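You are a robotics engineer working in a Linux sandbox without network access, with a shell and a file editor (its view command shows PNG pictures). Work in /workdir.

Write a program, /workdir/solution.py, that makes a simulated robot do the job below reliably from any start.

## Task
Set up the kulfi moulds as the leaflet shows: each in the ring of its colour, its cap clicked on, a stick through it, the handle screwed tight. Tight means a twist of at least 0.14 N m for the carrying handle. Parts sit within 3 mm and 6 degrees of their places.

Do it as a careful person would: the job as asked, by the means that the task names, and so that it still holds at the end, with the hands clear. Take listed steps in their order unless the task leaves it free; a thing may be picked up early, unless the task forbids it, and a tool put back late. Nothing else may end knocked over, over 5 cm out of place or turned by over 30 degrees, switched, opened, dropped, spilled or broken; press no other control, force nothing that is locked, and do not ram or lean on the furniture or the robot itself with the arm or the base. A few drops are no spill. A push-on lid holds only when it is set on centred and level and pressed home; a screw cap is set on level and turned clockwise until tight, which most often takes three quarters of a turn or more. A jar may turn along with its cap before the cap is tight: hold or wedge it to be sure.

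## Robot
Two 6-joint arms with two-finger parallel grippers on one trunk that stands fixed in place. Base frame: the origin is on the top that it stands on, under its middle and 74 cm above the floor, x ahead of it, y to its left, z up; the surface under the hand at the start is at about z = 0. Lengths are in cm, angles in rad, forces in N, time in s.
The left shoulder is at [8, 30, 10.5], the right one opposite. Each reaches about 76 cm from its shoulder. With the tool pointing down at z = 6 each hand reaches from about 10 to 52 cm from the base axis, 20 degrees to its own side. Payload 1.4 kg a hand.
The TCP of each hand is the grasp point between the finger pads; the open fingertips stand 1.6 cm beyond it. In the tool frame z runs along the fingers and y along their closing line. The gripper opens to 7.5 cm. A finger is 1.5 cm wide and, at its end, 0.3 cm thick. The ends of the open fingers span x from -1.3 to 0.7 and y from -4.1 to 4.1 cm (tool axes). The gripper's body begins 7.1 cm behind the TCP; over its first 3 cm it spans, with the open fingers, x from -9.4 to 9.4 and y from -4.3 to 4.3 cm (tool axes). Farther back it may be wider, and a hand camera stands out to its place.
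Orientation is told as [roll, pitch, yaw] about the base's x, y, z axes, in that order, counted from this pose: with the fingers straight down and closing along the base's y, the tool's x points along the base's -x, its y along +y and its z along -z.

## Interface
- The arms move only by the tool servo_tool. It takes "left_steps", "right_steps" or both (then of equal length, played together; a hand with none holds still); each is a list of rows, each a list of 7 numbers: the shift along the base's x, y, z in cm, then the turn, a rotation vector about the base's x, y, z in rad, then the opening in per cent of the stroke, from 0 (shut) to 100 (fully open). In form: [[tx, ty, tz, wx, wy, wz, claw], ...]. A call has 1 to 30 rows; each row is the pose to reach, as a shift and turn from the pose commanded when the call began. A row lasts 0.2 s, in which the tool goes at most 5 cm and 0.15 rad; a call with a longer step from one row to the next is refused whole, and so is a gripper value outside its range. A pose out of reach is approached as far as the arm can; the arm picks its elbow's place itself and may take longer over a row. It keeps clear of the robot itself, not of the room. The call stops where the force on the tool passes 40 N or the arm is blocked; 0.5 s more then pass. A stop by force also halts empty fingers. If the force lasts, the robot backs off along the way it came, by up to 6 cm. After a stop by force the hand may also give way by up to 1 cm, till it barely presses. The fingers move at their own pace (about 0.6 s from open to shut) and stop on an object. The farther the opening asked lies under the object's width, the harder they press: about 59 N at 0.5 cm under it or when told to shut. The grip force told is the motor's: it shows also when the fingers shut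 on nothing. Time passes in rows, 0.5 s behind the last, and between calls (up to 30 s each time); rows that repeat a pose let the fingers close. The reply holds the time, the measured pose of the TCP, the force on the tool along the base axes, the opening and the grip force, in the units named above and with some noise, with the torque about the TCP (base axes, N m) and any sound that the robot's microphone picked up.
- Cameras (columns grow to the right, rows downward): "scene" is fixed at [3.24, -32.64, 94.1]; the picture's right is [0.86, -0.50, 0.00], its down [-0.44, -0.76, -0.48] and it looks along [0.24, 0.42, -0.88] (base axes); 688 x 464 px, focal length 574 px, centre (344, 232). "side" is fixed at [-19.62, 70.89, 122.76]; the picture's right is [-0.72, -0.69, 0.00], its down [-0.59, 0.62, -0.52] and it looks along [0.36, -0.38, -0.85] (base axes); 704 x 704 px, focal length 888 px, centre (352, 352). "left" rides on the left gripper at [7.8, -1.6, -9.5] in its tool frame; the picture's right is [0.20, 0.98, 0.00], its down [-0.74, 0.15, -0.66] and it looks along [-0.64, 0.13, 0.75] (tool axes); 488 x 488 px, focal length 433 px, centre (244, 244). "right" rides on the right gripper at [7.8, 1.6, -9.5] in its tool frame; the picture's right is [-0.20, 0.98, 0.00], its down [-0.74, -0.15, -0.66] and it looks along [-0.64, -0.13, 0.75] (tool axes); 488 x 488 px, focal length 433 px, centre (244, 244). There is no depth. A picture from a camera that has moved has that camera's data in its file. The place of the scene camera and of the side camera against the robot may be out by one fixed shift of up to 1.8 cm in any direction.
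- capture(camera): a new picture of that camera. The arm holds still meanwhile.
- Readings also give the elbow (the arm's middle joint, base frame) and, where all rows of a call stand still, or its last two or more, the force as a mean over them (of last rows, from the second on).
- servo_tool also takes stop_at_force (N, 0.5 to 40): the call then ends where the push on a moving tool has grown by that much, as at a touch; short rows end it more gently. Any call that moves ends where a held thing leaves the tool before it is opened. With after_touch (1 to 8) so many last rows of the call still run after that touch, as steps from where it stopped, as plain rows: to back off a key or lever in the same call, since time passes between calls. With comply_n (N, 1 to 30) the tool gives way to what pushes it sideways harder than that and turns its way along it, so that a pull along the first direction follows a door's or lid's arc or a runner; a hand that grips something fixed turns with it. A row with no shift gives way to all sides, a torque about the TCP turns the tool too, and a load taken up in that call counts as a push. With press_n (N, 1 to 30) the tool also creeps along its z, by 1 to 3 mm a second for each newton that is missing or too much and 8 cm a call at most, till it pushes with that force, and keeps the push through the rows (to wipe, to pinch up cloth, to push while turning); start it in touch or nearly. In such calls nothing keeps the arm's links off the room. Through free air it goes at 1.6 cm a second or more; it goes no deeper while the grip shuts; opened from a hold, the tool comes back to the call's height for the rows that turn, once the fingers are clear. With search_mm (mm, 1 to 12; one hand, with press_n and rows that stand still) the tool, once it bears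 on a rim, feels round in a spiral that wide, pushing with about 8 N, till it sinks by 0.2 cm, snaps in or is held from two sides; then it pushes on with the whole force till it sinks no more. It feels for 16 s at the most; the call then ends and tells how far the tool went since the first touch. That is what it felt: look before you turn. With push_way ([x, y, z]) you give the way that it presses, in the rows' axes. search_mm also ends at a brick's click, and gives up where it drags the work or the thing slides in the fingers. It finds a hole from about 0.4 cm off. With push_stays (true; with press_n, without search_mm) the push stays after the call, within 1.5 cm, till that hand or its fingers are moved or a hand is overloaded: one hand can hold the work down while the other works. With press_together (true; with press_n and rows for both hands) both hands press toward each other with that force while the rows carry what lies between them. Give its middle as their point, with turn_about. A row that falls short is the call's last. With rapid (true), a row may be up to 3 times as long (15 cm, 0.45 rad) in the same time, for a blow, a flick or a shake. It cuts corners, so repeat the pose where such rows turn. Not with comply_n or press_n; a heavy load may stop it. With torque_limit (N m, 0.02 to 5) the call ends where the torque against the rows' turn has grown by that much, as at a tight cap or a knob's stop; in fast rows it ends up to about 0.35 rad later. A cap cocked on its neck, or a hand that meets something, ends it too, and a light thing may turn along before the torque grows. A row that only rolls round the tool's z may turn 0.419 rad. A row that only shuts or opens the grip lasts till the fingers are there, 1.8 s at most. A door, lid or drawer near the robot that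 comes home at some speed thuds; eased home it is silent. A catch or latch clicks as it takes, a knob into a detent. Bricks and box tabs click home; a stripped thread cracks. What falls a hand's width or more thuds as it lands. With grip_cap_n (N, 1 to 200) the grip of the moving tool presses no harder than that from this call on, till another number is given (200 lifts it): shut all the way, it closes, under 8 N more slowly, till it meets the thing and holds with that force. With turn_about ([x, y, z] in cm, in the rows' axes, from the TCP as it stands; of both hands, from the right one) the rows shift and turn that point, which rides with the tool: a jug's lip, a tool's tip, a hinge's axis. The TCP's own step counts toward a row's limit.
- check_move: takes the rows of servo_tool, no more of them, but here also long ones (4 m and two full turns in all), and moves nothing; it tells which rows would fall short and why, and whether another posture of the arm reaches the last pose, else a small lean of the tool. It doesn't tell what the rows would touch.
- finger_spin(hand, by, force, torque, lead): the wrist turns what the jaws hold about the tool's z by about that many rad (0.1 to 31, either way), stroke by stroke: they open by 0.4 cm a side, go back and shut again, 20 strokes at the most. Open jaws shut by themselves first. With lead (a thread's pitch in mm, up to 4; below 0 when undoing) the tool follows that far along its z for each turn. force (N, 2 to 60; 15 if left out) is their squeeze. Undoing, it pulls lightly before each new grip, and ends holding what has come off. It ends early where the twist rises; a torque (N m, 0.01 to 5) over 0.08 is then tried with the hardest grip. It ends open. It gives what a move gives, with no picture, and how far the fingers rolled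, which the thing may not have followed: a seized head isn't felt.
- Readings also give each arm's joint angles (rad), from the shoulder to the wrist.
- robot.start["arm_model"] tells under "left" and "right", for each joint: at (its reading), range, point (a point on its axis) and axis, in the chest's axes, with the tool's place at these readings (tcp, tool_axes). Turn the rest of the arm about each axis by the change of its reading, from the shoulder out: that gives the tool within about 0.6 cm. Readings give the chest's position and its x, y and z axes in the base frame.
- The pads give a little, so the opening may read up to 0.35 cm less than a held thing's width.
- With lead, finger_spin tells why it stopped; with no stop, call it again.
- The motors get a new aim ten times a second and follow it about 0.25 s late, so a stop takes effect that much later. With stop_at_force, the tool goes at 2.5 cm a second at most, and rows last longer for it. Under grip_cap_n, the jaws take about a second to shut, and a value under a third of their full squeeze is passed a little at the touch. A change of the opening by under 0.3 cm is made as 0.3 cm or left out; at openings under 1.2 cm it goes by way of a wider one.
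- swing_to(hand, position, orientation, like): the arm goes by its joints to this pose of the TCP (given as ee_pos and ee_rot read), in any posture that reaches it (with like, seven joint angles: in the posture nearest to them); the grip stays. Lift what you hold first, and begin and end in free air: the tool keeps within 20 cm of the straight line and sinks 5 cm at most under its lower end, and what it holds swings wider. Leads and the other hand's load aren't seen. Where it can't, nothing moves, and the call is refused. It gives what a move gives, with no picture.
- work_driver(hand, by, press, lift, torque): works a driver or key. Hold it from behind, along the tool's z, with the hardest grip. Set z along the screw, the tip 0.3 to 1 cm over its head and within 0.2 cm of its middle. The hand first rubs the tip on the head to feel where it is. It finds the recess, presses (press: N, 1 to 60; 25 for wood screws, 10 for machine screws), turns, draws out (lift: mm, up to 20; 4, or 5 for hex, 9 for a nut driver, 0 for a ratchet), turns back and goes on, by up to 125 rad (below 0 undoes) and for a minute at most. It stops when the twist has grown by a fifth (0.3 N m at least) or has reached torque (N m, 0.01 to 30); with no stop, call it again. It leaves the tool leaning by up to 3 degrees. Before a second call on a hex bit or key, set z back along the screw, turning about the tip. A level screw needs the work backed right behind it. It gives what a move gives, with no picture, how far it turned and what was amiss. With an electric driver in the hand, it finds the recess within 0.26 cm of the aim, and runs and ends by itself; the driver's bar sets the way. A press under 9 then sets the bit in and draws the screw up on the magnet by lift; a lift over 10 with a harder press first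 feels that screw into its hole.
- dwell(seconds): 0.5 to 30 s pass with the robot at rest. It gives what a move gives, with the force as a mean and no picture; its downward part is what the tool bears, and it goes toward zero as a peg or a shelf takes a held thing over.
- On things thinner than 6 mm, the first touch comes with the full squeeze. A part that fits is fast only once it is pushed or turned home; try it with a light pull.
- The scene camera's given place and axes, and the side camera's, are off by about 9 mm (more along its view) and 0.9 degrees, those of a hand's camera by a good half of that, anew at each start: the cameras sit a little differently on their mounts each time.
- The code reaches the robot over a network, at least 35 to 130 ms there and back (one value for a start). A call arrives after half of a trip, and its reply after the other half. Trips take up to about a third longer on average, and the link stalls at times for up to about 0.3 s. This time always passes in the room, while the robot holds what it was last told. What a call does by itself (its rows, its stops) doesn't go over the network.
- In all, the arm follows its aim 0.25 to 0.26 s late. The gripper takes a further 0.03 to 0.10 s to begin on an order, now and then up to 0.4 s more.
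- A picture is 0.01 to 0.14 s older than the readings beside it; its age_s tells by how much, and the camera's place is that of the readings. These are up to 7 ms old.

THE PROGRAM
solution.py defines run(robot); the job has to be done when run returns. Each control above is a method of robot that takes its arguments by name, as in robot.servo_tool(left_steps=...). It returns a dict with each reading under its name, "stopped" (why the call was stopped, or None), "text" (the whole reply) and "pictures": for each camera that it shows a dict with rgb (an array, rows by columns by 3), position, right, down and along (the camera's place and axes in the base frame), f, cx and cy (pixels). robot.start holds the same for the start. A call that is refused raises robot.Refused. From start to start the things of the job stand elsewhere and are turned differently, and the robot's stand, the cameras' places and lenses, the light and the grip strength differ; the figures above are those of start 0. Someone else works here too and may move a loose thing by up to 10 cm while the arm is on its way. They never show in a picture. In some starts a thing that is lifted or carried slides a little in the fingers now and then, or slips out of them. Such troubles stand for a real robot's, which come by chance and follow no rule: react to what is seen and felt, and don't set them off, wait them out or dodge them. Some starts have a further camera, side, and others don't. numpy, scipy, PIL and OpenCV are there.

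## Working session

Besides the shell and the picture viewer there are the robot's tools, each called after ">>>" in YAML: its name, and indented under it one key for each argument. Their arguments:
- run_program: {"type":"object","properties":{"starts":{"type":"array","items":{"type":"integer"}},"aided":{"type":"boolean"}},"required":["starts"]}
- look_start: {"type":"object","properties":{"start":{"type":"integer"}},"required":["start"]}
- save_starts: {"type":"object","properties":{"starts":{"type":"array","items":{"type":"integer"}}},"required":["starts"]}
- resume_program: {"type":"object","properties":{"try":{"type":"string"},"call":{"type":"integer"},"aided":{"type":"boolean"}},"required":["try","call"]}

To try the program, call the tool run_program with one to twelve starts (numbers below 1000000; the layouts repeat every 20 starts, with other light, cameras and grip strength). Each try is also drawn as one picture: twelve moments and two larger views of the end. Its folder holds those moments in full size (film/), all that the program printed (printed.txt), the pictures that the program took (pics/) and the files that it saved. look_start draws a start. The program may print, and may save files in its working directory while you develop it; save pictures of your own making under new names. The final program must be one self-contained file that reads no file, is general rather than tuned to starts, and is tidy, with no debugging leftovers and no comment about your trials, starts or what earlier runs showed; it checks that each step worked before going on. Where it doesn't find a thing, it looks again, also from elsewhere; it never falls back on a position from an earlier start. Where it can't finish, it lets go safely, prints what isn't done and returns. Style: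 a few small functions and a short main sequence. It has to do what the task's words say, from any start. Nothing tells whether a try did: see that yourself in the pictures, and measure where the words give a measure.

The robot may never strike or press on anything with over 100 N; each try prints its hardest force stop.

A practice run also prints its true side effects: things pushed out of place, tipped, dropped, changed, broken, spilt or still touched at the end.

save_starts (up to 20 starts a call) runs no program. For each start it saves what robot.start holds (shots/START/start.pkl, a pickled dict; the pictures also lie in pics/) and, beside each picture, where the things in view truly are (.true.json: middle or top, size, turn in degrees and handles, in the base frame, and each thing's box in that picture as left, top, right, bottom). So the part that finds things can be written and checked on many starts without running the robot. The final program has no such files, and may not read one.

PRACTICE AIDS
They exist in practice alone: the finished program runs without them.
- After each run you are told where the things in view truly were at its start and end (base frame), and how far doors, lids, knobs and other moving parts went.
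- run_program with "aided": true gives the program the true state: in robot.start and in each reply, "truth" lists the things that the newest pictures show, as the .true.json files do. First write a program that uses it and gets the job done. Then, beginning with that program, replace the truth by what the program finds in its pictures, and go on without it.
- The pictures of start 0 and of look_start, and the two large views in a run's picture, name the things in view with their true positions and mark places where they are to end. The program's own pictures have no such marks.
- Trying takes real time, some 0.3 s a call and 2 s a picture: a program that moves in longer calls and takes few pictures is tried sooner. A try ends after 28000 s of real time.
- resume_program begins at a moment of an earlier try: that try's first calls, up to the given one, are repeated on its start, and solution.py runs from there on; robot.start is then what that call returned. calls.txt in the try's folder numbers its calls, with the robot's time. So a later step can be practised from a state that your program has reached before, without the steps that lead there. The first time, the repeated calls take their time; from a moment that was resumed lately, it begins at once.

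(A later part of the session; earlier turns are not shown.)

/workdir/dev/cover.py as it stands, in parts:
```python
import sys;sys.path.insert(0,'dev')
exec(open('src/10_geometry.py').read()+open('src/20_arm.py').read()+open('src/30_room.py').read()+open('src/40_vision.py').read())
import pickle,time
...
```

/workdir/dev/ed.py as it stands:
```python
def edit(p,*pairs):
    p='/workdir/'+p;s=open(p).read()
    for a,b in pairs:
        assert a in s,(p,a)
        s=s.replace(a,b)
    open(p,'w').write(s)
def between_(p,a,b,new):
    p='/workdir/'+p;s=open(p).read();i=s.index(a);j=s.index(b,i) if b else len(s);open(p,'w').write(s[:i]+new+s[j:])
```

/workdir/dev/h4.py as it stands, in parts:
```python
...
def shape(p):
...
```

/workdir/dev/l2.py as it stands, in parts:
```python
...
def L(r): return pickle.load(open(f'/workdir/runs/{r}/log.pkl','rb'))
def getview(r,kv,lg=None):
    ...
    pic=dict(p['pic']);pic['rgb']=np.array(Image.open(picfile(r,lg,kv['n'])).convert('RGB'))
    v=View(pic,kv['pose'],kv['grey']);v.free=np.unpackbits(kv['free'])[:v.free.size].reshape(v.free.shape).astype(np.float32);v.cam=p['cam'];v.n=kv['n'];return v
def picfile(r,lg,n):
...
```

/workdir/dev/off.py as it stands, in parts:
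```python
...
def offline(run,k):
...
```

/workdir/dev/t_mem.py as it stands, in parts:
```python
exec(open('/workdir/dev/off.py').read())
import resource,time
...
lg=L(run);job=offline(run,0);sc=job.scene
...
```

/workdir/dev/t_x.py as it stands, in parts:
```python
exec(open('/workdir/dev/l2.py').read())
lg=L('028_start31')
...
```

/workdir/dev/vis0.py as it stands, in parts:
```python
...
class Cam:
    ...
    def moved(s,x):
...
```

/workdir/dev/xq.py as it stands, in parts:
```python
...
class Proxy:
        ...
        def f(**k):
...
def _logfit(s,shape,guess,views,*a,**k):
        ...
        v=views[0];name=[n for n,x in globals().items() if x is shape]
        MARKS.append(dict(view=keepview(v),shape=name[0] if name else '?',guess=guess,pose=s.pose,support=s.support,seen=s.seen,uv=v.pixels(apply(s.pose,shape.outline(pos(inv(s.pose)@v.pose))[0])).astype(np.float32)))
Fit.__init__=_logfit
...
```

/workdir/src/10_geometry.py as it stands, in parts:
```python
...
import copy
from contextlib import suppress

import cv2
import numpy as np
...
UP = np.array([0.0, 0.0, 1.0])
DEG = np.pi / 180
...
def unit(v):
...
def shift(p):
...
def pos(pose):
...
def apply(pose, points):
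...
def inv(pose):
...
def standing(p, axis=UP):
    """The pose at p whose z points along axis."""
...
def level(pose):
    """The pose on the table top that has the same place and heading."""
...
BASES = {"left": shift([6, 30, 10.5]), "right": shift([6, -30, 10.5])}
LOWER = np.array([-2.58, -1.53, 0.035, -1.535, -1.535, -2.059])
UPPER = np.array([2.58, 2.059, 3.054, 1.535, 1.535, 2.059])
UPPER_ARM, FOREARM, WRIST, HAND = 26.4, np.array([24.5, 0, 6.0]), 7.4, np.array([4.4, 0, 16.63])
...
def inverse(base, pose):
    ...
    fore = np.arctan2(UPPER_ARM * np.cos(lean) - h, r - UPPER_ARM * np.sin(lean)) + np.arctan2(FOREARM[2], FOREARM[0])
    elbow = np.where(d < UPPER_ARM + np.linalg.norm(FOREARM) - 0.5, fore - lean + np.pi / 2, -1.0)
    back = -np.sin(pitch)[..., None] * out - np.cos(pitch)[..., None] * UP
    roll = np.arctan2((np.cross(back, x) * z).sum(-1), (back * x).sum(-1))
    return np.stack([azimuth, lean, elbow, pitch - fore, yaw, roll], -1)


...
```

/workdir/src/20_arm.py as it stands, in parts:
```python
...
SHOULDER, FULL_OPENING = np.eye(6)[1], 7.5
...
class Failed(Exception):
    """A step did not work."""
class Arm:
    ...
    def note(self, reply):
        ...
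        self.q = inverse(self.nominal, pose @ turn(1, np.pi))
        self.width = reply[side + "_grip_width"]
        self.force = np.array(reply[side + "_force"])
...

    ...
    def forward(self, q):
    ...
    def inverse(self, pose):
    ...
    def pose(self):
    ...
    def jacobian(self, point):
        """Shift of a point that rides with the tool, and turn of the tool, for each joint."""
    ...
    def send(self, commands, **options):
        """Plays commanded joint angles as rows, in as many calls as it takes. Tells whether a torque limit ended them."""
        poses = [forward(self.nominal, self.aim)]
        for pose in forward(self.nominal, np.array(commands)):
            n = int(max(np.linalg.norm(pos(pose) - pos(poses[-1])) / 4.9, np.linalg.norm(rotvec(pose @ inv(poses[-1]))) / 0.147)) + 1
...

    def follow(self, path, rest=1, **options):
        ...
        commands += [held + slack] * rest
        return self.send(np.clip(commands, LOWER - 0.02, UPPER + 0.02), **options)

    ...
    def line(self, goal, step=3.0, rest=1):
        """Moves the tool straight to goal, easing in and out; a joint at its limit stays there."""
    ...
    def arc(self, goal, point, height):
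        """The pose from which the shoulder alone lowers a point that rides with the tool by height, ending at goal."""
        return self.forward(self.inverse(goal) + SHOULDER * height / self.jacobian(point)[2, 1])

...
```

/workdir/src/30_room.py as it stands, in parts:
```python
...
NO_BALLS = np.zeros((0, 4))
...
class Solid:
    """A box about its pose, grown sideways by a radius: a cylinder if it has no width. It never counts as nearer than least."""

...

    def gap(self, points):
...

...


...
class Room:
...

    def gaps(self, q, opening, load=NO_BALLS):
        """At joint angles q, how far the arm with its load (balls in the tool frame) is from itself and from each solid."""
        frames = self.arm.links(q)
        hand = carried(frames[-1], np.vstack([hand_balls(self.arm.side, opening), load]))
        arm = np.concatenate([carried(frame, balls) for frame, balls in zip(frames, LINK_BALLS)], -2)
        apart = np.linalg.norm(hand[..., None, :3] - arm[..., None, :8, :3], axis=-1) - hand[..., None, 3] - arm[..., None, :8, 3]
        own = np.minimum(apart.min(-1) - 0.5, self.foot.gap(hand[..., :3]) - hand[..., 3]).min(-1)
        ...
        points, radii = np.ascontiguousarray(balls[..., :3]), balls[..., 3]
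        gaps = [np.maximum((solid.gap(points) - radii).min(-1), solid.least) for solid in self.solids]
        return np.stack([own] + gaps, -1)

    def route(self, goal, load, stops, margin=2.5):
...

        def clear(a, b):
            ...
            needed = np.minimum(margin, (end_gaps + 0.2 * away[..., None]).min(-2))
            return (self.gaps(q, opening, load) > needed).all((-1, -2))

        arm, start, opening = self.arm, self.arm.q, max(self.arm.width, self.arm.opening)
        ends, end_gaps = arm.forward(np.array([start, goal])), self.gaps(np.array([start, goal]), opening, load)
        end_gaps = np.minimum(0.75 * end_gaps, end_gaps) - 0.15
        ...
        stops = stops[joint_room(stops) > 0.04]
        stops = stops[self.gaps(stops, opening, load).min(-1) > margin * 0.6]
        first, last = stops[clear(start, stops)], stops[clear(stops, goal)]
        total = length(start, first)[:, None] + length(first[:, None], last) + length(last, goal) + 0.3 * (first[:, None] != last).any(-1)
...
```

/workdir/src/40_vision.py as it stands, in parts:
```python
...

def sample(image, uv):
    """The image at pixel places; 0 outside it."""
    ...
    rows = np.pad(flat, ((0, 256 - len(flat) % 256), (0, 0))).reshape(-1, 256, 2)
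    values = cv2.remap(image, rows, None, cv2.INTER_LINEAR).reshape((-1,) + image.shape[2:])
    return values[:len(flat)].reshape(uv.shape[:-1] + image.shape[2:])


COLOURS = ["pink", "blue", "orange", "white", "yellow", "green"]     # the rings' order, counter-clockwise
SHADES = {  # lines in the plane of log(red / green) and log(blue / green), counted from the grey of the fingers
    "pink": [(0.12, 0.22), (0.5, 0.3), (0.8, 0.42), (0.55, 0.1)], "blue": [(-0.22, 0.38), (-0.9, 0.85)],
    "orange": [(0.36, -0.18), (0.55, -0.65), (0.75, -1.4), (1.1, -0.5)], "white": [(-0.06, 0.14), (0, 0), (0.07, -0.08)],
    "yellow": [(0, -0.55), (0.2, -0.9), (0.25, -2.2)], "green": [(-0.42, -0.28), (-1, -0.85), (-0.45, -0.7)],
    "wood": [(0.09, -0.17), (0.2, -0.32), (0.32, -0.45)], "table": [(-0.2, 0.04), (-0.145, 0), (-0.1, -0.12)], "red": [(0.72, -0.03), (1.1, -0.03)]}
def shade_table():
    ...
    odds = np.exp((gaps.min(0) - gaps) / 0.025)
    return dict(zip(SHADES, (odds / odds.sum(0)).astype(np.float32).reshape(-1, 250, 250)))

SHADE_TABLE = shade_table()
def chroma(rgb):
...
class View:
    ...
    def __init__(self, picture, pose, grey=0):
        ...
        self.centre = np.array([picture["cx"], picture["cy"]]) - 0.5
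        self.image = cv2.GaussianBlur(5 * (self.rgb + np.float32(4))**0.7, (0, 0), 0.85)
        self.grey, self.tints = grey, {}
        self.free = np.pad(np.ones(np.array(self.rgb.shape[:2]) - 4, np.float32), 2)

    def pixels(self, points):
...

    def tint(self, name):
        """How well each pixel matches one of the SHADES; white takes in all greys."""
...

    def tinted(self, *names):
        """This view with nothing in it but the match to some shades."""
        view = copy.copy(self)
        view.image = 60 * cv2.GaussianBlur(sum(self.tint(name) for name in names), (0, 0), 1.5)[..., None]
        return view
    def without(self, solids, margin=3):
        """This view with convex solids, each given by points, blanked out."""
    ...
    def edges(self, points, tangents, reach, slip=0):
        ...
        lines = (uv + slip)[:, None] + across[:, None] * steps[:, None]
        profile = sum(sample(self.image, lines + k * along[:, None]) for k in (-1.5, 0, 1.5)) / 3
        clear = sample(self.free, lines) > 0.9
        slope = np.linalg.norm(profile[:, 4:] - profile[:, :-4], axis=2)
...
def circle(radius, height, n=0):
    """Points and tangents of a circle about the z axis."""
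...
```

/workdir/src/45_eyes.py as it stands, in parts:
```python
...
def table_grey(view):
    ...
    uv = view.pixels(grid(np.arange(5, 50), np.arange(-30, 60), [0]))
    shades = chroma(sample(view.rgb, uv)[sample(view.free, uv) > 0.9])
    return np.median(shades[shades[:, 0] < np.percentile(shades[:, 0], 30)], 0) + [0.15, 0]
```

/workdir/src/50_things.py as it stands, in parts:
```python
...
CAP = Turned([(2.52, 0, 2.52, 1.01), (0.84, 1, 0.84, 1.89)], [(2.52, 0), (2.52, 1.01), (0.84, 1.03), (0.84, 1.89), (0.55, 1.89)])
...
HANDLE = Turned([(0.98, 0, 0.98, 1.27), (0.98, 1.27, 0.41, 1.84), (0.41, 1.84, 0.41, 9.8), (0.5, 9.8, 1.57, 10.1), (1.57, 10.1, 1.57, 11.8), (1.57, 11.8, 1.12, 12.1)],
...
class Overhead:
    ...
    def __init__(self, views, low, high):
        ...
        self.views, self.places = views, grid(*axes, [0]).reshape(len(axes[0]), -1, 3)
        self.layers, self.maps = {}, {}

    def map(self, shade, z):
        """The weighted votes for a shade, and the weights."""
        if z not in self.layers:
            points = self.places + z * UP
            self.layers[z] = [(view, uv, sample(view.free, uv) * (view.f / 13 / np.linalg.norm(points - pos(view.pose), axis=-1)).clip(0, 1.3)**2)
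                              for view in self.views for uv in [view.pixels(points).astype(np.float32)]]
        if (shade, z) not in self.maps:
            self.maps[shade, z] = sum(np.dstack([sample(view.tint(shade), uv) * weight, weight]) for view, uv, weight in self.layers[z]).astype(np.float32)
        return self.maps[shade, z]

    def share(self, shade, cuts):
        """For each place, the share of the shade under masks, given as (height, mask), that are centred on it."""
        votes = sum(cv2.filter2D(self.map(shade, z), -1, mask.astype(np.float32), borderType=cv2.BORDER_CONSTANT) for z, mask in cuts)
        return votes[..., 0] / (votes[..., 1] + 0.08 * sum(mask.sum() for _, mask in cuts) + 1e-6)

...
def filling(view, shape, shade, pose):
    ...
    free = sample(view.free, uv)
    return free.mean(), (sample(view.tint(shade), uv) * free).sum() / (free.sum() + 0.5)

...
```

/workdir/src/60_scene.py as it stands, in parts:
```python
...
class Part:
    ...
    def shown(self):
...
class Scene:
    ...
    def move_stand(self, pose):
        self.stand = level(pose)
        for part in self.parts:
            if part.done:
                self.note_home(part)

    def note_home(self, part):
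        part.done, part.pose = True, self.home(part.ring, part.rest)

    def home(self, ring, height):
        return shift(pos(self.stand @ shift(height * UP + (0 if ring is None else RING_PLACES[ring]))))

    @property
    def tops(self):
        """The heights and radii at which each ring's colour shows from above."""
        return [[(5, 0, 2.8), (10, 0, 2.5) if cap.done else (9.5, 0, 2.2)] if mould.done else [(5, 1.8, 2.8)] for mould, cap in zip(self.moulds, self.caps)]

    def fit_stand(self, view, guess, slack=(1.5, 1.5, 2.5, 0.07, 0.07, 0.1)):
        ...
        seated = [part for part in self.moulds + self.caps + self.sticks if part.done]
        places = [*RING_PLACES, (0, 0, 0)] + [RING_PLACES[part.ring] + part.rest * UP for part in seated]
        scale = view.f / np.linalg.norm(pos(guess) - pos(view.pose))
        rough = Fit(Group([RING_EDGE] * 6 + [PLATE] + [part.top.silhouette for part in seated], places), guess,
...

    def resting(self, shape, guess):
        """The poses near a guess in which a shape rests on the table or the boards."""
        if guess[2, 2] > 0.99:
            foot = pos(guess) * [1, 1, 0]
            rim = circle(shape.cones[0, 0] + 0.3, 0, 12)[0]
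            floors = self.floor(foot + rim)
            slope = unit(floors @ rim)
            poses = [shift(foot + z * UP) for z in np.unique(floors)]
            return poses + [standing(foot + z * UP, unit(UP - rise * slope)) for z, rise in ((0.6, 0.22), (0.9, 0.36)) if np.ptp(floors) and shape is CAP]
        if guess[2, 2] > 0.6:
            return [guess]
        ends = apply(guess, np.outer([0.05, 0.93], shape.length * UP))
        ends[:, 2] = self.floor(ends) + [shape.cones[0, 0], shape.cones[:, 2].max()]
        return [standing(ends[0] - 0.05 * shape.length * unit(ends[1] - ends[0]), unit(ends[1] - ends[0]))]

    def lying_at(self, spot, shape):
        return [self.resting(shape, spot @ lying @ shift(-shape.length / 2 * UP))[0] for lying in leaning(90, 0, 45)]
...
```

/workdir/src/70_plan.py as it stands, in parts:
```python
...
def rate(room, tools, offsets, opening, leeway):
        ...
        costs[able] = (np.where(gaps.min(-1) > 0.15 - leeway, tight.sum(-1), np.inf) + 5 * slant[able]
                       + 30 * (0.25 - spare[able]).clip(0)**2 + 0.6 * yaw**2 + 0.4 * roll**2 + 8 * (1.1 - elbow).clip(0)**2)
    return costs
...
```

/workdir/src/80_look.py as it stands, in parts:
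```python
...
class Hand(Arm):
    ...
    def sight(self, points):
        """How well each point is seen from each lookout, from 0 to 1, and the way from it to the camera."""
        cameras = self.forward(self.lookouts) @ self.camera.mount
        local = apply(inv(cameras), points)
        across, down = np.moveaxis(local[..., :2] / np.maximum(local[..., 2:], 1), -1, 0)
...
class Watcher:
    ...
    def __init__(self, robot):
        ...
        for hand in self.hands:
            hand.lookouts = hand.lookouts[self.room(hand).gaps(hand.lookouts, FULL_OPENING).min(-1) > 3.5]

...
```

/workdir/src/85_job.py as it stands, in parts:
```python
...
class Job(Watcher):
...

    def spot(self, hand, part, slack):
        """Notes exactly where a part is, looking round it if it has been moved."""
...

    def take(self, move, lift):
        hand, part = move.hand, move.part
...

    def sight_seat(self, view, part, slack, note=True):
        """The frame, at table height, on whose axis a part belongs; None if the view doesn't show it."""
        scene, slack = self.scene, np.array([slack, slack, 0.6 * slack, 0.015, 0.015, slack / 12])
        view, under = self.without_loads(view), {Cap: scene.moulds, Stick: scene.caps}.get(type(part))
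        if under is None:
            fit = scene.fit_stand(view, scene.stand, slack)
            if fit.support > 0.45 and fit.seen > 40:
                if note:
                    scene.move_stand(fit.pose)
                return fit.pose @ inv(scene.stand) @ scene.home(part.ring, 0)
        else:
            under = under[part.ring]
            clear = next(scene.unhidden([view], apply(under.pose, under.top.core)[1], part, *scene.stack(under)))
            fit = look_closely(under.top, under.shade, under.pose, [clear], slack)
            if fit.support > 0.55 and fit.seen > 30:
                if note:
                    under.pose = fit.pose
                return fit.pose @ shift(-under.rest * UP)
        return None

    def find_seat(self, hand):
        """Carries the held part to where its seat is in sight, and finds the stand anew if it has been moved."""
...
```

```bash
cd /workdir; cp -r src /tmp/src_028; cat > /tmp/e1.py <<'E'
exec(open('/workdir/dev/ed.py').read())
# kinematics
edit('src/10_geometry.py',
("from contextlib import suppress\n","from contextlib import suppress\nfrom functools import cached_property\n"),
("LOWER = np.array([-2.58, -1.53, 0.035, -1.535, -1.535, -2.059])","LOWER = np.array([-2.58, -1.53, 0.45, -1.535, -1.535, -2.059])"),
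("    elbow = np.where(d < UPPER_ARM + np.linalg.norm(FOREARM) - 0.5, fore - lean + np.pi / 2, -1.0)\n",""),
("    return np.stack([azimuth, lean, elbow, pitch - fore, yaw, roll], -1)",
 "    beyond = (d - UPPER_ARM - np.linalg.norm(FOREARM)).clip(0)\n    return np.stack([azimuth, lean, fore - lean + np.pi / 2 - beyond, pitch - fore, yaw, roll], -1)"))
edit('src/20_arm.py',
("        poses = [forward(self.nominal, self.aim)]\n        for pose in forward(self.nominal, np.array(commands)):",
 "        poses, commands = [forward(self.nominal, self.aim)], np.clip(commands, LOWER - [0, 0, 0.1, 0, 0, 0], UPPER)\n        for pose in forward(self.nominal, commands):"),
("        return self.send(np.clip(commands, LOWER - 0.02, UPPER + 0.02), **options)","        return self.send(commands, **options)"),
("        return self.forward(self.inverse(goal) + SHOULDER * height / self.jacobian(point)[2, 1])",
 "        return self.forward(self.inverse(goal).clip(LOWER - 0.2) + SHOULDER * height / self.jacobian(point)[2, 1])"))
# room
edit('src/30_room.py',
("It never counts as nearer than least.","In planning, it counts as no nearer than least."),
("""    def gaps(self, q, opening, load=NO_BALLS):
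        \"\"\"At joint angles q, how far the arm with its load (balls in the tool frame) is from itself and from each solid.\"\"\"
""","""    def gaps(self, q, opening, load=NO_BALLS):
        return np.maximum(self.true_gaps(q, opening, load), [-99] + [solid.least for solid in self.solids])

    def true_gaps(self, q, opening, load):
        \"\"\"At joint angles q, how far the arm with its load (balls in the tool frame) is from itself and from each solid.\"\"\"
"""),
("""        gaps = [np.maximum((solid.gap(points) - radii).min(-1), solid.least) for solid in self.solids]
        return np.stack([own] + gaps, -1)""","""        return np.stack([own] + [(solid.gap(points) - radii).min(-1) for solid in self.solids], -1)"""),
("            return (self.gaps(q, opening, load) > needed)","            return (self.true_gaps(q, opening, load) > needed)"),
("self.gaps(np.array([start, goal]), opening, load)","self.true_gaps(np.array([start, goal]), opening, load)"),
("        stops = stops[self.gaps(stops, opening, load).min(-1) > margin * 0.6]\n","        stops = stops[(self.true_gaps(stops, opening, load) > np.minimum(0.6 * margin, end_gaps.min(0) + 1)).all(-1)]\n"))
# vision memory
edit('src/40_vision.py',
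("""def sample(image, uv):""","""def sample(image, uv, mode=cv2.INTER_LINEAR):"""),
("cv2.remap(image, rows, None, cv2.INTER_LINEAR)","cv2.remap(image, rows, None, mode)"),
(".astype(np.float32).reshape(-1, 250, 250)))",".astype(np.float32)))"),
("""        self.image = cv2.GaussianBlur(5 * (self.rgb + np.float32(4))**0.7, (0, 0), 0.85)
        self.grey, self.tints = grey, {}
        self.free = np.pad(np.ones(np.array(self.rgb.shape[:2]) - 4, np.float32), 2)
""","""        self.image = cv2.GaussianBlur(500 * (self.rgb + np.float32(4))**0.7, (0, 0), 0.85).astype(np.uint16)
        self.grey, self.free = grey, np.pad(np.ones(np.array(self.rgb.shape[:2]) - 4, np.uint8), 2)
"""),
("""        view.image = 60 * cv2.GaussianBlur(sum(self.tint(name) for name in names), (0, 0), 1.5)[..., None]""",
 """        view.image = 6000 * cv2.GaussianBlur(sum(SHADE_TABLE[name] for name in names)[self.cells], (0, 0), 1.5)[..., None]"""),
("        profile = sum(sample(self.image, lines + k * along[:, None]) for k in (-1.5, 0, 1.5)) / 3","        profile = sum(sample(self.image, lines + k * along[:, None]) / np.float32(300) for k in (-1.5, 0, 1.5))"),
("        clear = sample(self.free, lines) > 0.9","        clear = sample(self.free, lines) > 0"))
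between_('src/40_vision.py',"    def tint(self, name):","    def tinted(",'''    @cached_property
    def cells(self):
        """Each pixel's place in the SHADE_TABLE; glare on wood counts as wood."""
        smooth = cv2.blur(self.rgb.astype(np.float32), (3, 3))
        cells = np.clip((chroma(smooth) - self.grey) / 0.02 + 125.5, 0, 249).astype(int) @ [250, 1]
        glare = (SHADE_TABLE["table"][cells] > 0.5) & (smooth[..., 0] > 240) & (smooth[..., 2] < 235)
        return np.where(glare, SHADE_TABLE["wood"].argmax(), cells).astype(np.uint16)

    @cached_property
    def upright_lines(self):
        """How strongly each pixel lies on a thin upright line, from 0 to 255."""
        rays = np.dstack([(np.dstack(np.indices(self.free.shape)[::-1]) - self.centre) / self.f, np.ones_like(self.free)])
        along = unit(self.pose[2, :2] - rays[..., :2] * self.pose[2, 2]).astype(np.float32)[..., None]
        down, right = np.gradient(self.image / np.float32(100), axis=(0, 1))
        lines = np.linalg.norm(right * along[:, :, 1] - down * along[:, :, 0], axis=2) - np.linalg.norm(right * along[:, :, 0] + down * along[:, :, 1], axis=2)
        return (255 * np.tanh(cv2.GaussianBlur(lines, (0, 0), 2.5).clip(0) / 5)).astype(np.uint8)

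    def tint(self, name, uv):
        """How well pixels match one of the SHADES, of which white takes in all greys, or an upright line."""
        return sample(self.upright_lines, uv) / 255 if name == "upright" else SHADE_TABLE[name][sample(self.cells, uv, cv2.INTER_NEAREST)]

''')
edit('src/45_eyes.py',("[sample(view.free, uv) > 0.9]","[sample(view.free, uv) > 0]"))
between_('src/50_things.py',"        self.layers, self.maps = {}, {}","    def share(",'''        self.maps = {}

    def map(self, shade, z):
        """The weighted votes for a shade, and the weights."""
        if (shade, z) not in self.maps:
            shades, points = list(SHADES) if shade in SHADES else [shade], self.places.reshape(-1, 3) + z * UP
            votes = np.zeros((len(points), len(shades) + 1), np.float32)
            for view in self.views:
                uv = view.pixels(points)
                seen = np.flatnonzero(sample(view.free, uv))
                weights = (view.f / 13 / np.linalg.norm(points[seen] - pos(view.pose), axis=-1)).clip(0, 1.3)**2
                votes[seen] += np.transpose([view.tint(name, uv[seen]) * weights for name in shades] + [weights])
            self.maps.update({(name, z): votes[:, [k, -1]].reshape(len(self.places), -1, 2).copy() for k, name in enumerate(shades)})
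        return self.maps[shade, z]

''')
edit('src/50_things.py',
("    return free.mean(), (sample(view.tint(shade), uv) * free).sum() / (free.sum() + 0.5)","    return free.mean(), ((view.tint(shade, uv) * free).sum() + 0.2) / (free.sum() + 0.5)"))
edit('src/80_look.py',
("""        cameras = self.forward(self.lookouts) @ self.camera.mount
        local""","""        cameras, points = np.float32(self.forward(self.lookouts) @ self.camera.mount), np.float32(points)
        local"""),
("            hand.lookouts = hand.lookouts[self.room(hand).gaps(hand.lookouts, FULL_OPENING).min(-1) > 3.5]",
 "            hand.lookouts = np.vstack([q[self.room(hand).gaps(q, FULL_OPENING).min(-1) > 3.5] for q in np.split(hand.lookouts, 10)])"))
edit('src/70_plan.py',("+ 8 * (1.1 - elbow).clip(0)**2)","+ 45 * (1.05 - elbow).clip(0)**2)"))
edit('dev/l2.py',(".astype(np.float32);v.cam",".copy();v.cam"))
E
python3 /tmp/e1.py; python3 dev/t_mem.py 028_start27
```

```text
start 119 MB peak 113 now 0.7
views 23 171 MB peak 171 now 0.9
fixtures 235 MB peak 235 now 3.0
pink mould 0.68 [22.48 35.4   0.9 ] [0. 0. 1.] [22.49 35.41  0.89]
blue mould 0.69 [43.83 44.64 -0.04] [0. 0. 1.] [43.83 44.64 -0.04]
orange mould 0.79 [37.59 51.85  1.12] [0.04 1.   0.04] [37.59 51.85  1.12]
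white mould 0.48 [24.03 52.4   0.8 ] [-0.04 -0.34  0.94] [23.92 52.94  0.81]
yellow mould 0.73 [15.89 33.72  0.9 ] [-0. -0.  1.] [15.9  33.72  0.89]
green mould 0.75 [16.35 52.86  1.12] [-0.21  0.97  0.13] [16.34 52.87  1.12]
pink cap 0.76 [10.93 -7.65  0.6 ] [-0.22  0.02  0.97] [10.92 -7.65  0.6 ]
blue cap 0.81 [30.12 -3.39  0.88] [-0. -0.  1.] [30.12 -3.39  0.88]
orange cap 0.76 [16.37 -0.73  0.9 ] [ 0. -0.  1.] [16.37 -0.72  0.9 ]
white cap 0.69 [ 36.86 -20.27   0.6 ] [-0.02 -0.26  0.97] [ 36.86 -20.27   0.6 ]
yellow cap 0.73 [ 13.51 -18.71   0.6 ] [-0.16 -0.19  0.97] [ 13.51 -18.71   0.6 ]
green cap 0.76 [ 26.5  -19.77   0.6 ] [-0.   -0.31  0.95] [ 26.51 -19.7    0.89]
handle 0.25 [41.44 25.32  0.9 ] [-0.14  0.98  0.15] None
search 236 MB peak 236 now 7.7
394 4182
sight 307 MB peak 308 now 7.9
gaps 403 MB peak 298 now 8.5
```

```bash
cd /workdir; cat > /tmp/e2.py <<'E'
exec(open('/workdir/dev/ed.py').read())
between_('src/60_scene.py',"    def resting(","    def lying_at(",'''    def resting(self, shape, guess):
        """The poses near a guess in which a shape may rest on the table or the boards."""
        if guess[2, 2] > 0.6:
            foot, rim = pos(guess @ shift(0.6 * shape.length * UP)) * [1, 1, 0], circle(shape.cones[0, 0] + 0.3, 0, 12)[0]
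            floors = self.floor(foot + rim)
            poses = [shift(foot + z * UP) for z in np.unique(floors)] + ([guess] if guess[2, 2] < 0.99 else [])
            return poses + [standing(foot + z * UP, unit(UP - rise * unit(floors @ rim))) for z, rise in ((0.6, 0.22), (0.9, 0.36)) if np.ptp(floors) and shape is CAP]
        ends, poses = apply(guess, np.outer([0.05, 0.93], shape.length * UP)) * [1, 1, 0], []
        for pair in (ends, ends[::-1])[:1 + (shape is HANDLE)]:
            foot, head = pair + np.outer(self.floor(pair) + [shape.cones[0, 0], shape.cones[:, 2].max()], UP)
            poses.append(standing(foot - 0.05 * shape.length * unit(head - foot), unit(head - foot)))
        return poses

''')
edit('src/60_scene.py',
("""        self.stand = level(pose)
        for part in self.parts:
            if part.done:
                self.note_home(part)
""","""        for part in self.parts:
            if part.done:
                part.pose = level(pose) @ inv(self.stand) @ part.pose
        self.stand = level(pose)
"""),
("""        places = [*RING_PLACES, (0, 0, 0)] + [RING_PLACES[part.ring] + part.rest * UP for part in seated]
""","""        tips = [pos(inv(self.stand) @ part.pose @ shift(part.shape.length * UP)) for part in seated]
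        places = [*RING_PLACES, (0, 0, 0)] + [(x, y, part.rest) for part, (x, y, _) in zip(seated, tips)]
"""),
("""    def note_home(self, part):
        part.done, part.pose = True, self.home(part.ring, part.rest)
""","""    def note_home(self, part):
        part.done, part.pose = True, self.seat(part) @ shift(part.rest * UP)

    def under(self, part):
        return {Cap: self.moulds, Stick: self.caps}[type(part)][part.ring] if isinstance(part, (Cap, Stick)) else None

    def seat(self, part):
        \"\"\"The frame, at table height, on whose axis a part belongs.\"\"\"
        under = self.under(part)
        return under.pose @ shift(-under.rest * UP) if under else self.home(part.ring, 0)
"""))
between_('src/85_job.py',"    def spot(","    def take(",'''    def guesses(self, view, part):
        """Where a part is taken to be, then where else a view has it, then how else it may rest there."""
        yield part.pose
        fit = self.scene.search(part, Overhead([view], part.middle - 16, part.middle + 16))
        yield from [fit.pose] if fit and fit.merit > 0.35 else []
        yield from self.scene.resting(part.shape, part.pose)

    def spot(self, hand, part, slack):
        """Notes exactly where a part is, looking round it if it has been moved."""
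        view = self.look(hand)
        for guess in self.guesses(view, part):
            clear = next(self.scene.unhidden([view], apply(guess, part.shown.core)[1], *self.scene.stack(part)))
            loose = 0.015 if guess[2, 2] > 0.999 else 0.06
            fit = look_closely(part.shown, part.shade, guess, [clear], np.array([slack, slack, 0.6 * slack, loose, loose, 0.1]))
            if fit.support > (0.48 if guess is part.pose else 0.56) and fit.filled > 0.3 and fit.seen > 20:
                part.pose = fit.pose
                return
        part.pose = None
        raise Failed(f"the {part} isn't where it was")

''')
between_('src/85_job.py',"    def sight_seat(","    def find_seat(",'''    def sight_seat(self, view, part, slack, note=True):
        """The part's seat as a view has it, going by the whole stand and then by the part under it; None if the view doesn't show it."""
        scene, view, under = self.scene, self.without_loads(view), self.scene.under(part)
        stand = scene.fit_stand(view, scene.stand, np.array([slack, slack, 0.6 * slack, 0.015, 0.015, slack / 12]))
        if stand.support < 0.45 or stand.seen < 40:
            return None
        error = stand.pose @ inv(scene.stand)
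        seat, view.pose = scene.seat(part), inv(error) @ view.pose
        if under:
            clear = next(scene.unhidden([view], apply(under.pose, under.top.core)[1], part, *scene.stack(under)))
            fit = look_closely(under.top, under.shade, under.pose, [clear], np.array([0.4, 0.4, 0.05, 0.01, 0.01, 0.01]))
            if fit.support > 0.55 and fit.seen > 40:
                seat = shift(pos(fit.pose @ shift(-under.rest * UP)) * [1, 1, 0]) @ shift(-pos(fit.pose)) @ fit.pose
                if note:
                    under.pose = seat @ shift(under.rest * UP)
        if note:
            scene.move_stand(stand.pose)
        return error @ seat

''')
E
python3 /tmp/e2.py; python3 dev/t_mem.py 028_start27 | grep -E "white m|handle"
cat > dev/t_seat.py <<'E'
exec(open('/workdir/dev/off.py').read())
run=sys.argv[1];lg=L(run);S=lg['states']
_fs=Scene.fit_stand;LOG=[]
def _f(s,*a): f=_fs(s,*a);LOG.append(f'stand s{f.support:.2f} n{f.seen} {f.x[:3]} {(f.x[3:6]/DEG).round(1)}');return f
Scene.fit_stand=_f
_lc=look_closely
def look_closely(*a): f=_lc(*a);LOG.append(f'top s{f.support:.2f} n{f.seen} {f.x[:2]}');return f
cur=None;kind=sys.argv[2]
for i,m in enumerate(lg['marks']):
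    n=m['view']['n'];k=max([j for j,s in enumerate(S) if s['npic']<=n],default=-1)
    if k<0: continue
    loads=[x for x in lg['marks'] if x['view']['n']==n and x['shape']==('CAP' if kind=='cap' else 'STICK') and abs(pos(x['guess'])).max()<9]
    if not(loads and m['shape']==('Mould.top' if kind=='cap' else 'CAP') and abs(pos(m['guess'])).max()>9): continue
    if cur!=k: job=offline(run,k);sc=job.scene;cur=k;print('--',m['shade'])
    hand=[h for h in job.hands if h.side==lg['pics'][n]['cam']][0]
    v0=getview(run,m['view'],lg);v=hand.camera.view(v0.picture,lg['pics'][n]['read'][hand.side+'_grip_width'])
    ring=COLOURS.index(m['shade']);part=sc.caps[ring] if kind=='cap' else [s for s in sc.sticks if not s.done][0];part.ring=ring
    ld=loads[-1];P=v.pose@inv(ld['view']['pose'])@ld['pose']
    v=v.without([s.corners for s in part.shape.solids(P)])
    LOG.clear();t=time.process_time();seat=job.sight_seat(v,part,.7);old=pos(m['pose']@shift((part.entry-sc.under(part).rest)*UP))
    print(n,hand.side[0],*LOG,'|',None if seat is None else pos(seat@shift(part.entry*UP)),'old',old,round(time.process_time()-t,1))
E
for s in 31 32 33; do python3 dev/t_seat.py 028_start$s cap | sed 's/\[ */[/g; s/  */ /g' | head -32; done
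```

```text
white mould 0.67 [23.6  49.39  0.92] [0. 0. 1.] [23.92 52.94  0.81]
handle 0.38 [40.2  37.22  1.88] [ 0.17 -0.98 -0.06] None
-- pink
70 l stand s0.64 n231 [-0.12 0.19 0.12] [1.2 -0.2 0.5] top s0.72 n55 [0.04 0.15] | [33.81 24.63 9.7 ] old [34.2 24.34 8.8 ] 0.2
71 l stand s0.66 n222 [0.1 -0.02 0.09] [0.4 -0.9 0.1] top s0.63 n54 [0.01 0.07] | [33.78 24.69 9.7 ] old [33.9 24.64 9.51] 0.1
72 l stand s0.71 n228 [-0. -0.07 0.06] [0.3 -1. -0.3] top s0.83 n55 [0.07 0.31] | [33.8 24.6 9.68] old [33.84 24.57 9.58] 0.1
-- yellow
75 l stand s0.69 n285 [0.06 0.22 -0.13] [0.7 -1.2 0.5] top s0.73 n63 [-0.1 0.16] | [28.05 14.26 9.27] old [27.77 14.21 9.48] 0.2
76 l stand s0.66 n263 [-0.09 -0.13 -0.03] [-0.2 -0.1 -0.2] top s0.61 n48 [-0.2 -0.12] | [27.89 14.22 9.47] old [27.79 14.17 9.54] 0.2
-- orange
79 l stand s0.63 n627 [-0.03 0.14 -0.06] [0. -0.2 0.3] top s0.69 n64 [0.13 -0.03] | [21.91 24.62 9.42] old [21.83 24.73 9.51] 0.2
80 l stand s0.67 n595 [-0.02 -0.04 -0.09] [-0.4 0. -0.4] top s0.86 n55 [-0.16 0.42] | [21.8 24.74 9.38] old [21.78 24.76 9.53] 0.2
-- white
95 l stand s0.71 n327 [-0.08 0.08 -0.03] [-0.3 -0.1 -0.1] top s0.80 n69 [0.07 0.01] | [21.78 17.5 9.47] old [21.78 17.51 9.5 ] 0.2
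96 l stand s0.68 n308 [0.04 -0.12 -0.07] [-0.3 -0.2 -0.3] top s0.76 n63 [-0.04 -0. ] | [21.81 17.41 9.43] old [21.85 17.38 9.36] 0.2
-- blue
99 l stand s0.68 n301 [-0.01 0.05 -0.06] [-0.2 -0.3 0. ] top s0.70 n41 [-0.15 -0.01] | [27.84 28.12 9.4 ] old [27.86 28.12 9.67] 0.2
100 l stand s0.64 n293 [0.01 -0.1 -0.02] [-0.4 -0.3 -0.1] top s0.63 n25 [0.12 0.24] | [27.86 28.05 9.41] old [27.91 28.12 9.65] 0.2
-- green
106 l stand s0.66 n292 [-0.04 0.13 0. ] [-0. -0.4 0.1] top s0.69 n59 [-0.21 0.03] | [34.05 17.6 9.53] old [34.19 17.84 8.71] 0.2
107 l stand s0.65 n218 [-0.1 -0.04 0.09] [0. 0.1 -0.2] top s0.69 n45 [-0.28 -0.04] | [33.88 17.42 9.56] old [34.19 17.79 8.67] 0.2
108 l stand s0.65 n230 [-0.02 -0.16 0.1 ] [-0.2 0.2 0.1] top s0.65 n51 [-0.05 0.02] | [33.88 17.31 9.58] old [34.16 17.67 8.73] 0.2
109 l stand s0.67 n233 [0.03 0.15 -0.02] [0. 0.1 -0.1] top s0.66 n49 [0.02 -0.03] | [33.93 17.45 9.43] old [34.2 17.77 8.66] 0.2
110 l stand s0.71 n273 [-0.04 -0.16 0.06] [-0.2 -0. 0. ] top s0.67 n56 [-0.06 0.01] | [33.8 17.27 9.56] old [34.13 17.7 8.87] 0.2
111 l stand s0.65 n271 [0.02 0.06 0.02] [-0.1 -0. -0.2] top s0.69 n52 [0.2 0.08] | [33.88 17.36 9.52] old [34.11 17.66 8.99] 0.2
112 l stand s0.70 n265 [-0. -0.04 0.07] [-0.2 -0.1 0.2] top s0.69 n57 [0.08 0.09] | [33.86 17.34 9.58] old [34.05 17.6 9.13] 0.2
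113 l stand s0.69 n269 [0.06 0.11 0.11] [-0.1 -0.1 0.1] top s0.70 n59 [0.1 0.08] | [33.94 17.44 9.62] old [34.1 17.67 9.2 ] 0.2
114 l stand s0.69 n270 [-0.05 -0.06 0.04] [-0.1 0. -0.2] top s0.80 n63 [0.25 0.1 ] | [33.9 17.36 9.55] old [34. 17.62 9.28] 0.2
115 l stand s0.69 n279 [0.04 0.05 0.01] [-0.1 -0.1 0.1] top s0.84 n57 [0.02 0.01] | [33.92 17.4 9.53] old [34.02 17.64 9.32] 0.2
-- white
67 l stand s0.70 n267 [0.29 0.14 0.05] [-0.5 -0.7 -0.3] top s0.83 n66 [0.03 0.13] | [37.35 19.15 9.59] old [37.4 19.12 9.54] 0.1
68 l stand s0.68 n235 [-0.04 -0.01 -0.01] [-0.2 -0.7 -0.4] top s0.83 n56 [-0.01 -0.01] | [37.35 19.04 9.55] old [37.38 19.02 9.47] 0.1
-- blue
71 l stand s0.68 n250 [0.46 0.36 0.08] [-0.2 -0.6 -0. ] top s0.67 n63 [0.26 -0. ] | [31.67 8.72 9.59] old [31.69 8.63 9.42] 0.2
72 l stand s0.68 n254 [-0.11 -0.14 0.01] [-0.1 -0.6 0.1] top s0.74 n56 [0.09 0.09] | [31.6 8.57 9.52] old [31.63 8.45 9.33] 0.2
73 l stand s0.65 n243 [0.07 0.07 0.03] [0. -0.8 -0.1] top s0.72 n61 [0.01 0.1 ] | [31.61 8.61 9.52] old [31.63 8.53 9.36] 0.2
-- pink
76 r stand s0.66 n577 [0.39 -0.12 -0.19] [-0.3 -0.6 -1. ] top s0.59 n73 [0.03 0.06] | [25.52 11.89 9.26] old [25.25 11.62 9.49] 0.2
77 r stand s0.67 n547 [0.02 0.05 -0.08] [-0.2 -0.6 0.1] top s0.76 n56 [-0.21 -0.15] | [25.38 11.7 9.36] old [25.3 11.65 9.55] 0.2
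78 r stand s0.69 n557 [-0.12 0.06 -0.04] [-0. -0.2 -0. ] top s0.76 n59 [0.02 -0.04] | [25.29 11.69 9.44] old [25.23 11.66 9.58] 0.2
-- orange
81 l stand s0.66 n347 [0.57 0.11 0.11] [-0.4 -0.1 -0.4] top s0.62 n57 [0.27 -0.04] | [38.18 12.31 9.62] old [37.81 12.16 8.55] 0.2
82 l stand s0.63 n270 [-0.14 -0.01 -0.01] [-0.8 0.2 -0. ] top s0.56 n32 [-0.16 0.18] | [38.08 12.36 9.49] old [37.97 12.25 8.45] 0.2
83 l stand s0.65 n264 [-0.05 -0.05 -0. ] [-0.8 0.2 0. ] top s0.53 n30 [0.04 0.14] | [38.04 12.31 9.5 ] old [37.94 12.22 8.35] 0.2
84 l stand s0.61 n265 [0.16 0.15 0.13] [-0.2 -0.2 -0.3] top s0.44 n44 [-0.06 0.22] | [38.11 12.31 9.64] old [37.98 12.27 8.2 ] 0.2
85 l stand s0.57 n219 [0. -0.02 0.14] [0.3 -1. -0.4] top s0.00 n0 [0. 0.] | [37.95 12.17 9.71] old [37.98 12.27 8.2 ] 0.2
86 l stand s0.57 n235 [0.02 0.09 0.18] [0.2 -0.9 0.2] top s0.37 n38 [-0.64 -0.67] | [38. 12.3 9.75] old [37.86 13.21 8.64] 0.2
87 l stand s0.67 n247 [-0.13 -0.17 0.26] [0.3 -0.2 0.9] top s0.78 n23 [-0.36 -0.17] | [38.04 12.22 9.75] old [37.98 12.27 8.2 ] 0.2
88 l stand s0.66 n249 [0.03 0.1 0.32] [0.8 -0.1 0.2] top s0.70 n20 [-0.3 -0. ] | [38.09 12.26 9.77] old [37.98 12.27 8.2 ] 0.2
89 l stand s0.66 n258 [-0.11 0.1 0.29] [0.9 0.1 0. ] top s0.59 n15 [-0.07 0.43] | [38.02 12.34 9.7 ] old [37.98 12.27 8.2 ] 0.2
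90 l stand s0.31 n245 [-0.19 -0.06 -0.04] [-0.8 1.1 -0.4] | None old [37.98 12.27 8.2 ] 0.2
91 l stand s0.34 n228 [-0.22 -0.65 -0.23] [0.6 -1. 2.4] | None old [37.88 11.75 8.24] 0.2
92 l stand s0.35 n227 [-0.03 -0.58 -0.6 ] [0.9 -2.6 1.5] | None old [37.98 12.27 8.2 ] 0.2
93 l stand s0.34 n223 [-0.24 -0.68 -0.25] [0.5 -0.9 2.8] | None old [37.91 11.8 8.24] 0.2
94 l stand s0.37 n223 [-0.18 -0.55 -0.07] [0.5 -1. 1.4] | None old [37.98 12.27 8.2 ] 0.2
95 l stand s0.36 n227 [-0.11 -0.4 -0.08] [0.4 -0.9 1.6] | None old [38.03 11.96 8.23] 0.2
-- yellow
141 l stand s0.60 n306 [0.38 0. -0.1 ] [0.7 -1.2 0.4] top s0.83 n70 [0.01 0.36] | [31.29 22.38 9.48] old [31.21 22.38 9.54] 0.2
142 l stand s0.55 n295 [-0.06 0.01 -0.02] [0.4 -0.2 0. ] top s0.89 n58 [0.06 0.04] | [31.28 22.41 9.53] old [31.3 22.41 9.46] 0.2
-- green
145 r stand s0.50 n369 [0.28 0.02 -0.13] [1.2 -0.3 0.7] top s0.59 n77 [0.25 0.26] | [25.54 18.99 9.41] old [25.26 18.77 9.44] 0.2
-- orange
62 l stand s0.65 n481 [-0.11 0.08 -0.16] [0.5 -0.2 0.4] top s0.65 n58 [0.19 0.04] | [21.81 24.46 9.33] old [21.71 24.57 9.44] 0.2
63 l stand s0.66 n442 [-0.07 -0.15 -0.19] [0.3 0.2 -0.8] top s0.81 n36 [-0.17 0.32] | [21.86 24.43 9.34] old [21.72 24.47 9.39] 0.1
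64 l stand s0.65 n465 [0.1 0.05 -0.23] [0.1 0.1 0.2] top s0.88 n53 [-0.17 0.34] | [21.8 24.51 9.29] old [21.79 24.52 9.35] 0.1
65 l stand s0.68 n467 [0. 0.12 -0.21] [0.4 0.2 0.1] top s0.86 n57 [-0.01 0.04] | [21.79 24.57 9.34] old [21.78 24.58 9.39] 0.1
-- blue
68 l stand s0.63 n200 [0.16 0. -0.24] [0.2 -0.5 0.7] top s0.58 n61 [0.14 0.16] | [27.97 28.11 9.27] old [27.82 28.1 9.46] 0.2
69 l stand s0.61 n196 [-0.23 -0.12 0.01] [-0.1 -0. -0.6] top s0.80 n49 [-0.13 0.21] | [27.79 27.92 9.49] old [27.83 27.91 9.44] 0.2
70 l stand s0.71 n194 [0.05 0.09 -0.04] [-0. -0.1 0. ] top s0.80 n54 [-0.05 0.04] | [27.83 27.98 9.46] old [27.83 27.98 9.47] 0.2
-- green
73 l stand s0.67 n213 [-0.24 0.14 -0.04] [0.8 -0.2 0.5] top s0.68 n67 [0.11 -0.01] | [33.9 17.61 9.42] old [33.9 17.66 9.45] 0.2
74 l stand s0.70 n210 [-0.02 -0.17 -0.11] [0. -0.3 0.3] top s0.70 n58 [0.07 0.09] | [33.87 17.59 9.42] old [33.88 17.61 9.43] 0.2
75 l stand s0.71 n213 [0.06 0.04 -0.11] [0.2 -0.7 -0.1] top s0.76 n58 [0.05 0.08] | [33.85 17.55 9.46] old [33.85 17.55 9.41] 0.2
76 l stand s0.70 n211 [0. -0.06 -0.13] [0. -0.5 -0.1] top s0.79 n60 [0.04 0.09] | [33.87 17.52 9.43] old [33.87 17.51 9.4 ] 0.2
-- yellow
79 r stand s0.67 n493 [0.31 -0.14 -0.01] [0.6 -0. -0. ] top s0.88 n69 [-0.04 0.05] | [28.1 13.82 9.42] old [28.09 13.79 9.57] 0.2
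80 r stand s0.60 n465 [-0.04 0.04 0.06] [0.2 0. 0. ] top s0.44 n79 [0.03 0.09] | [28.07 13.93 9.54] old [28.13 13.99 9.51] 0.2
81 r stand s0.00 n0 [0. 0. 0.] [0. 0. 0.] | None old [28.13 13.99 9.51] 0.2
82 r stand s0.00 n0 [0. 0. 0.] [0. 0. 0.] | None old [28.13 13.99 9.51] 0.2
83 r stand s0.00 n0 [0. 0. 0.] [0. 0. 0.] | None old [28.13 13.99 9.51] 0.2
84 r stand s0.00 n0 [0. 0. 0.] [0. 0. 0.] | None old [28.13 13.99 9.51] 0.2
```

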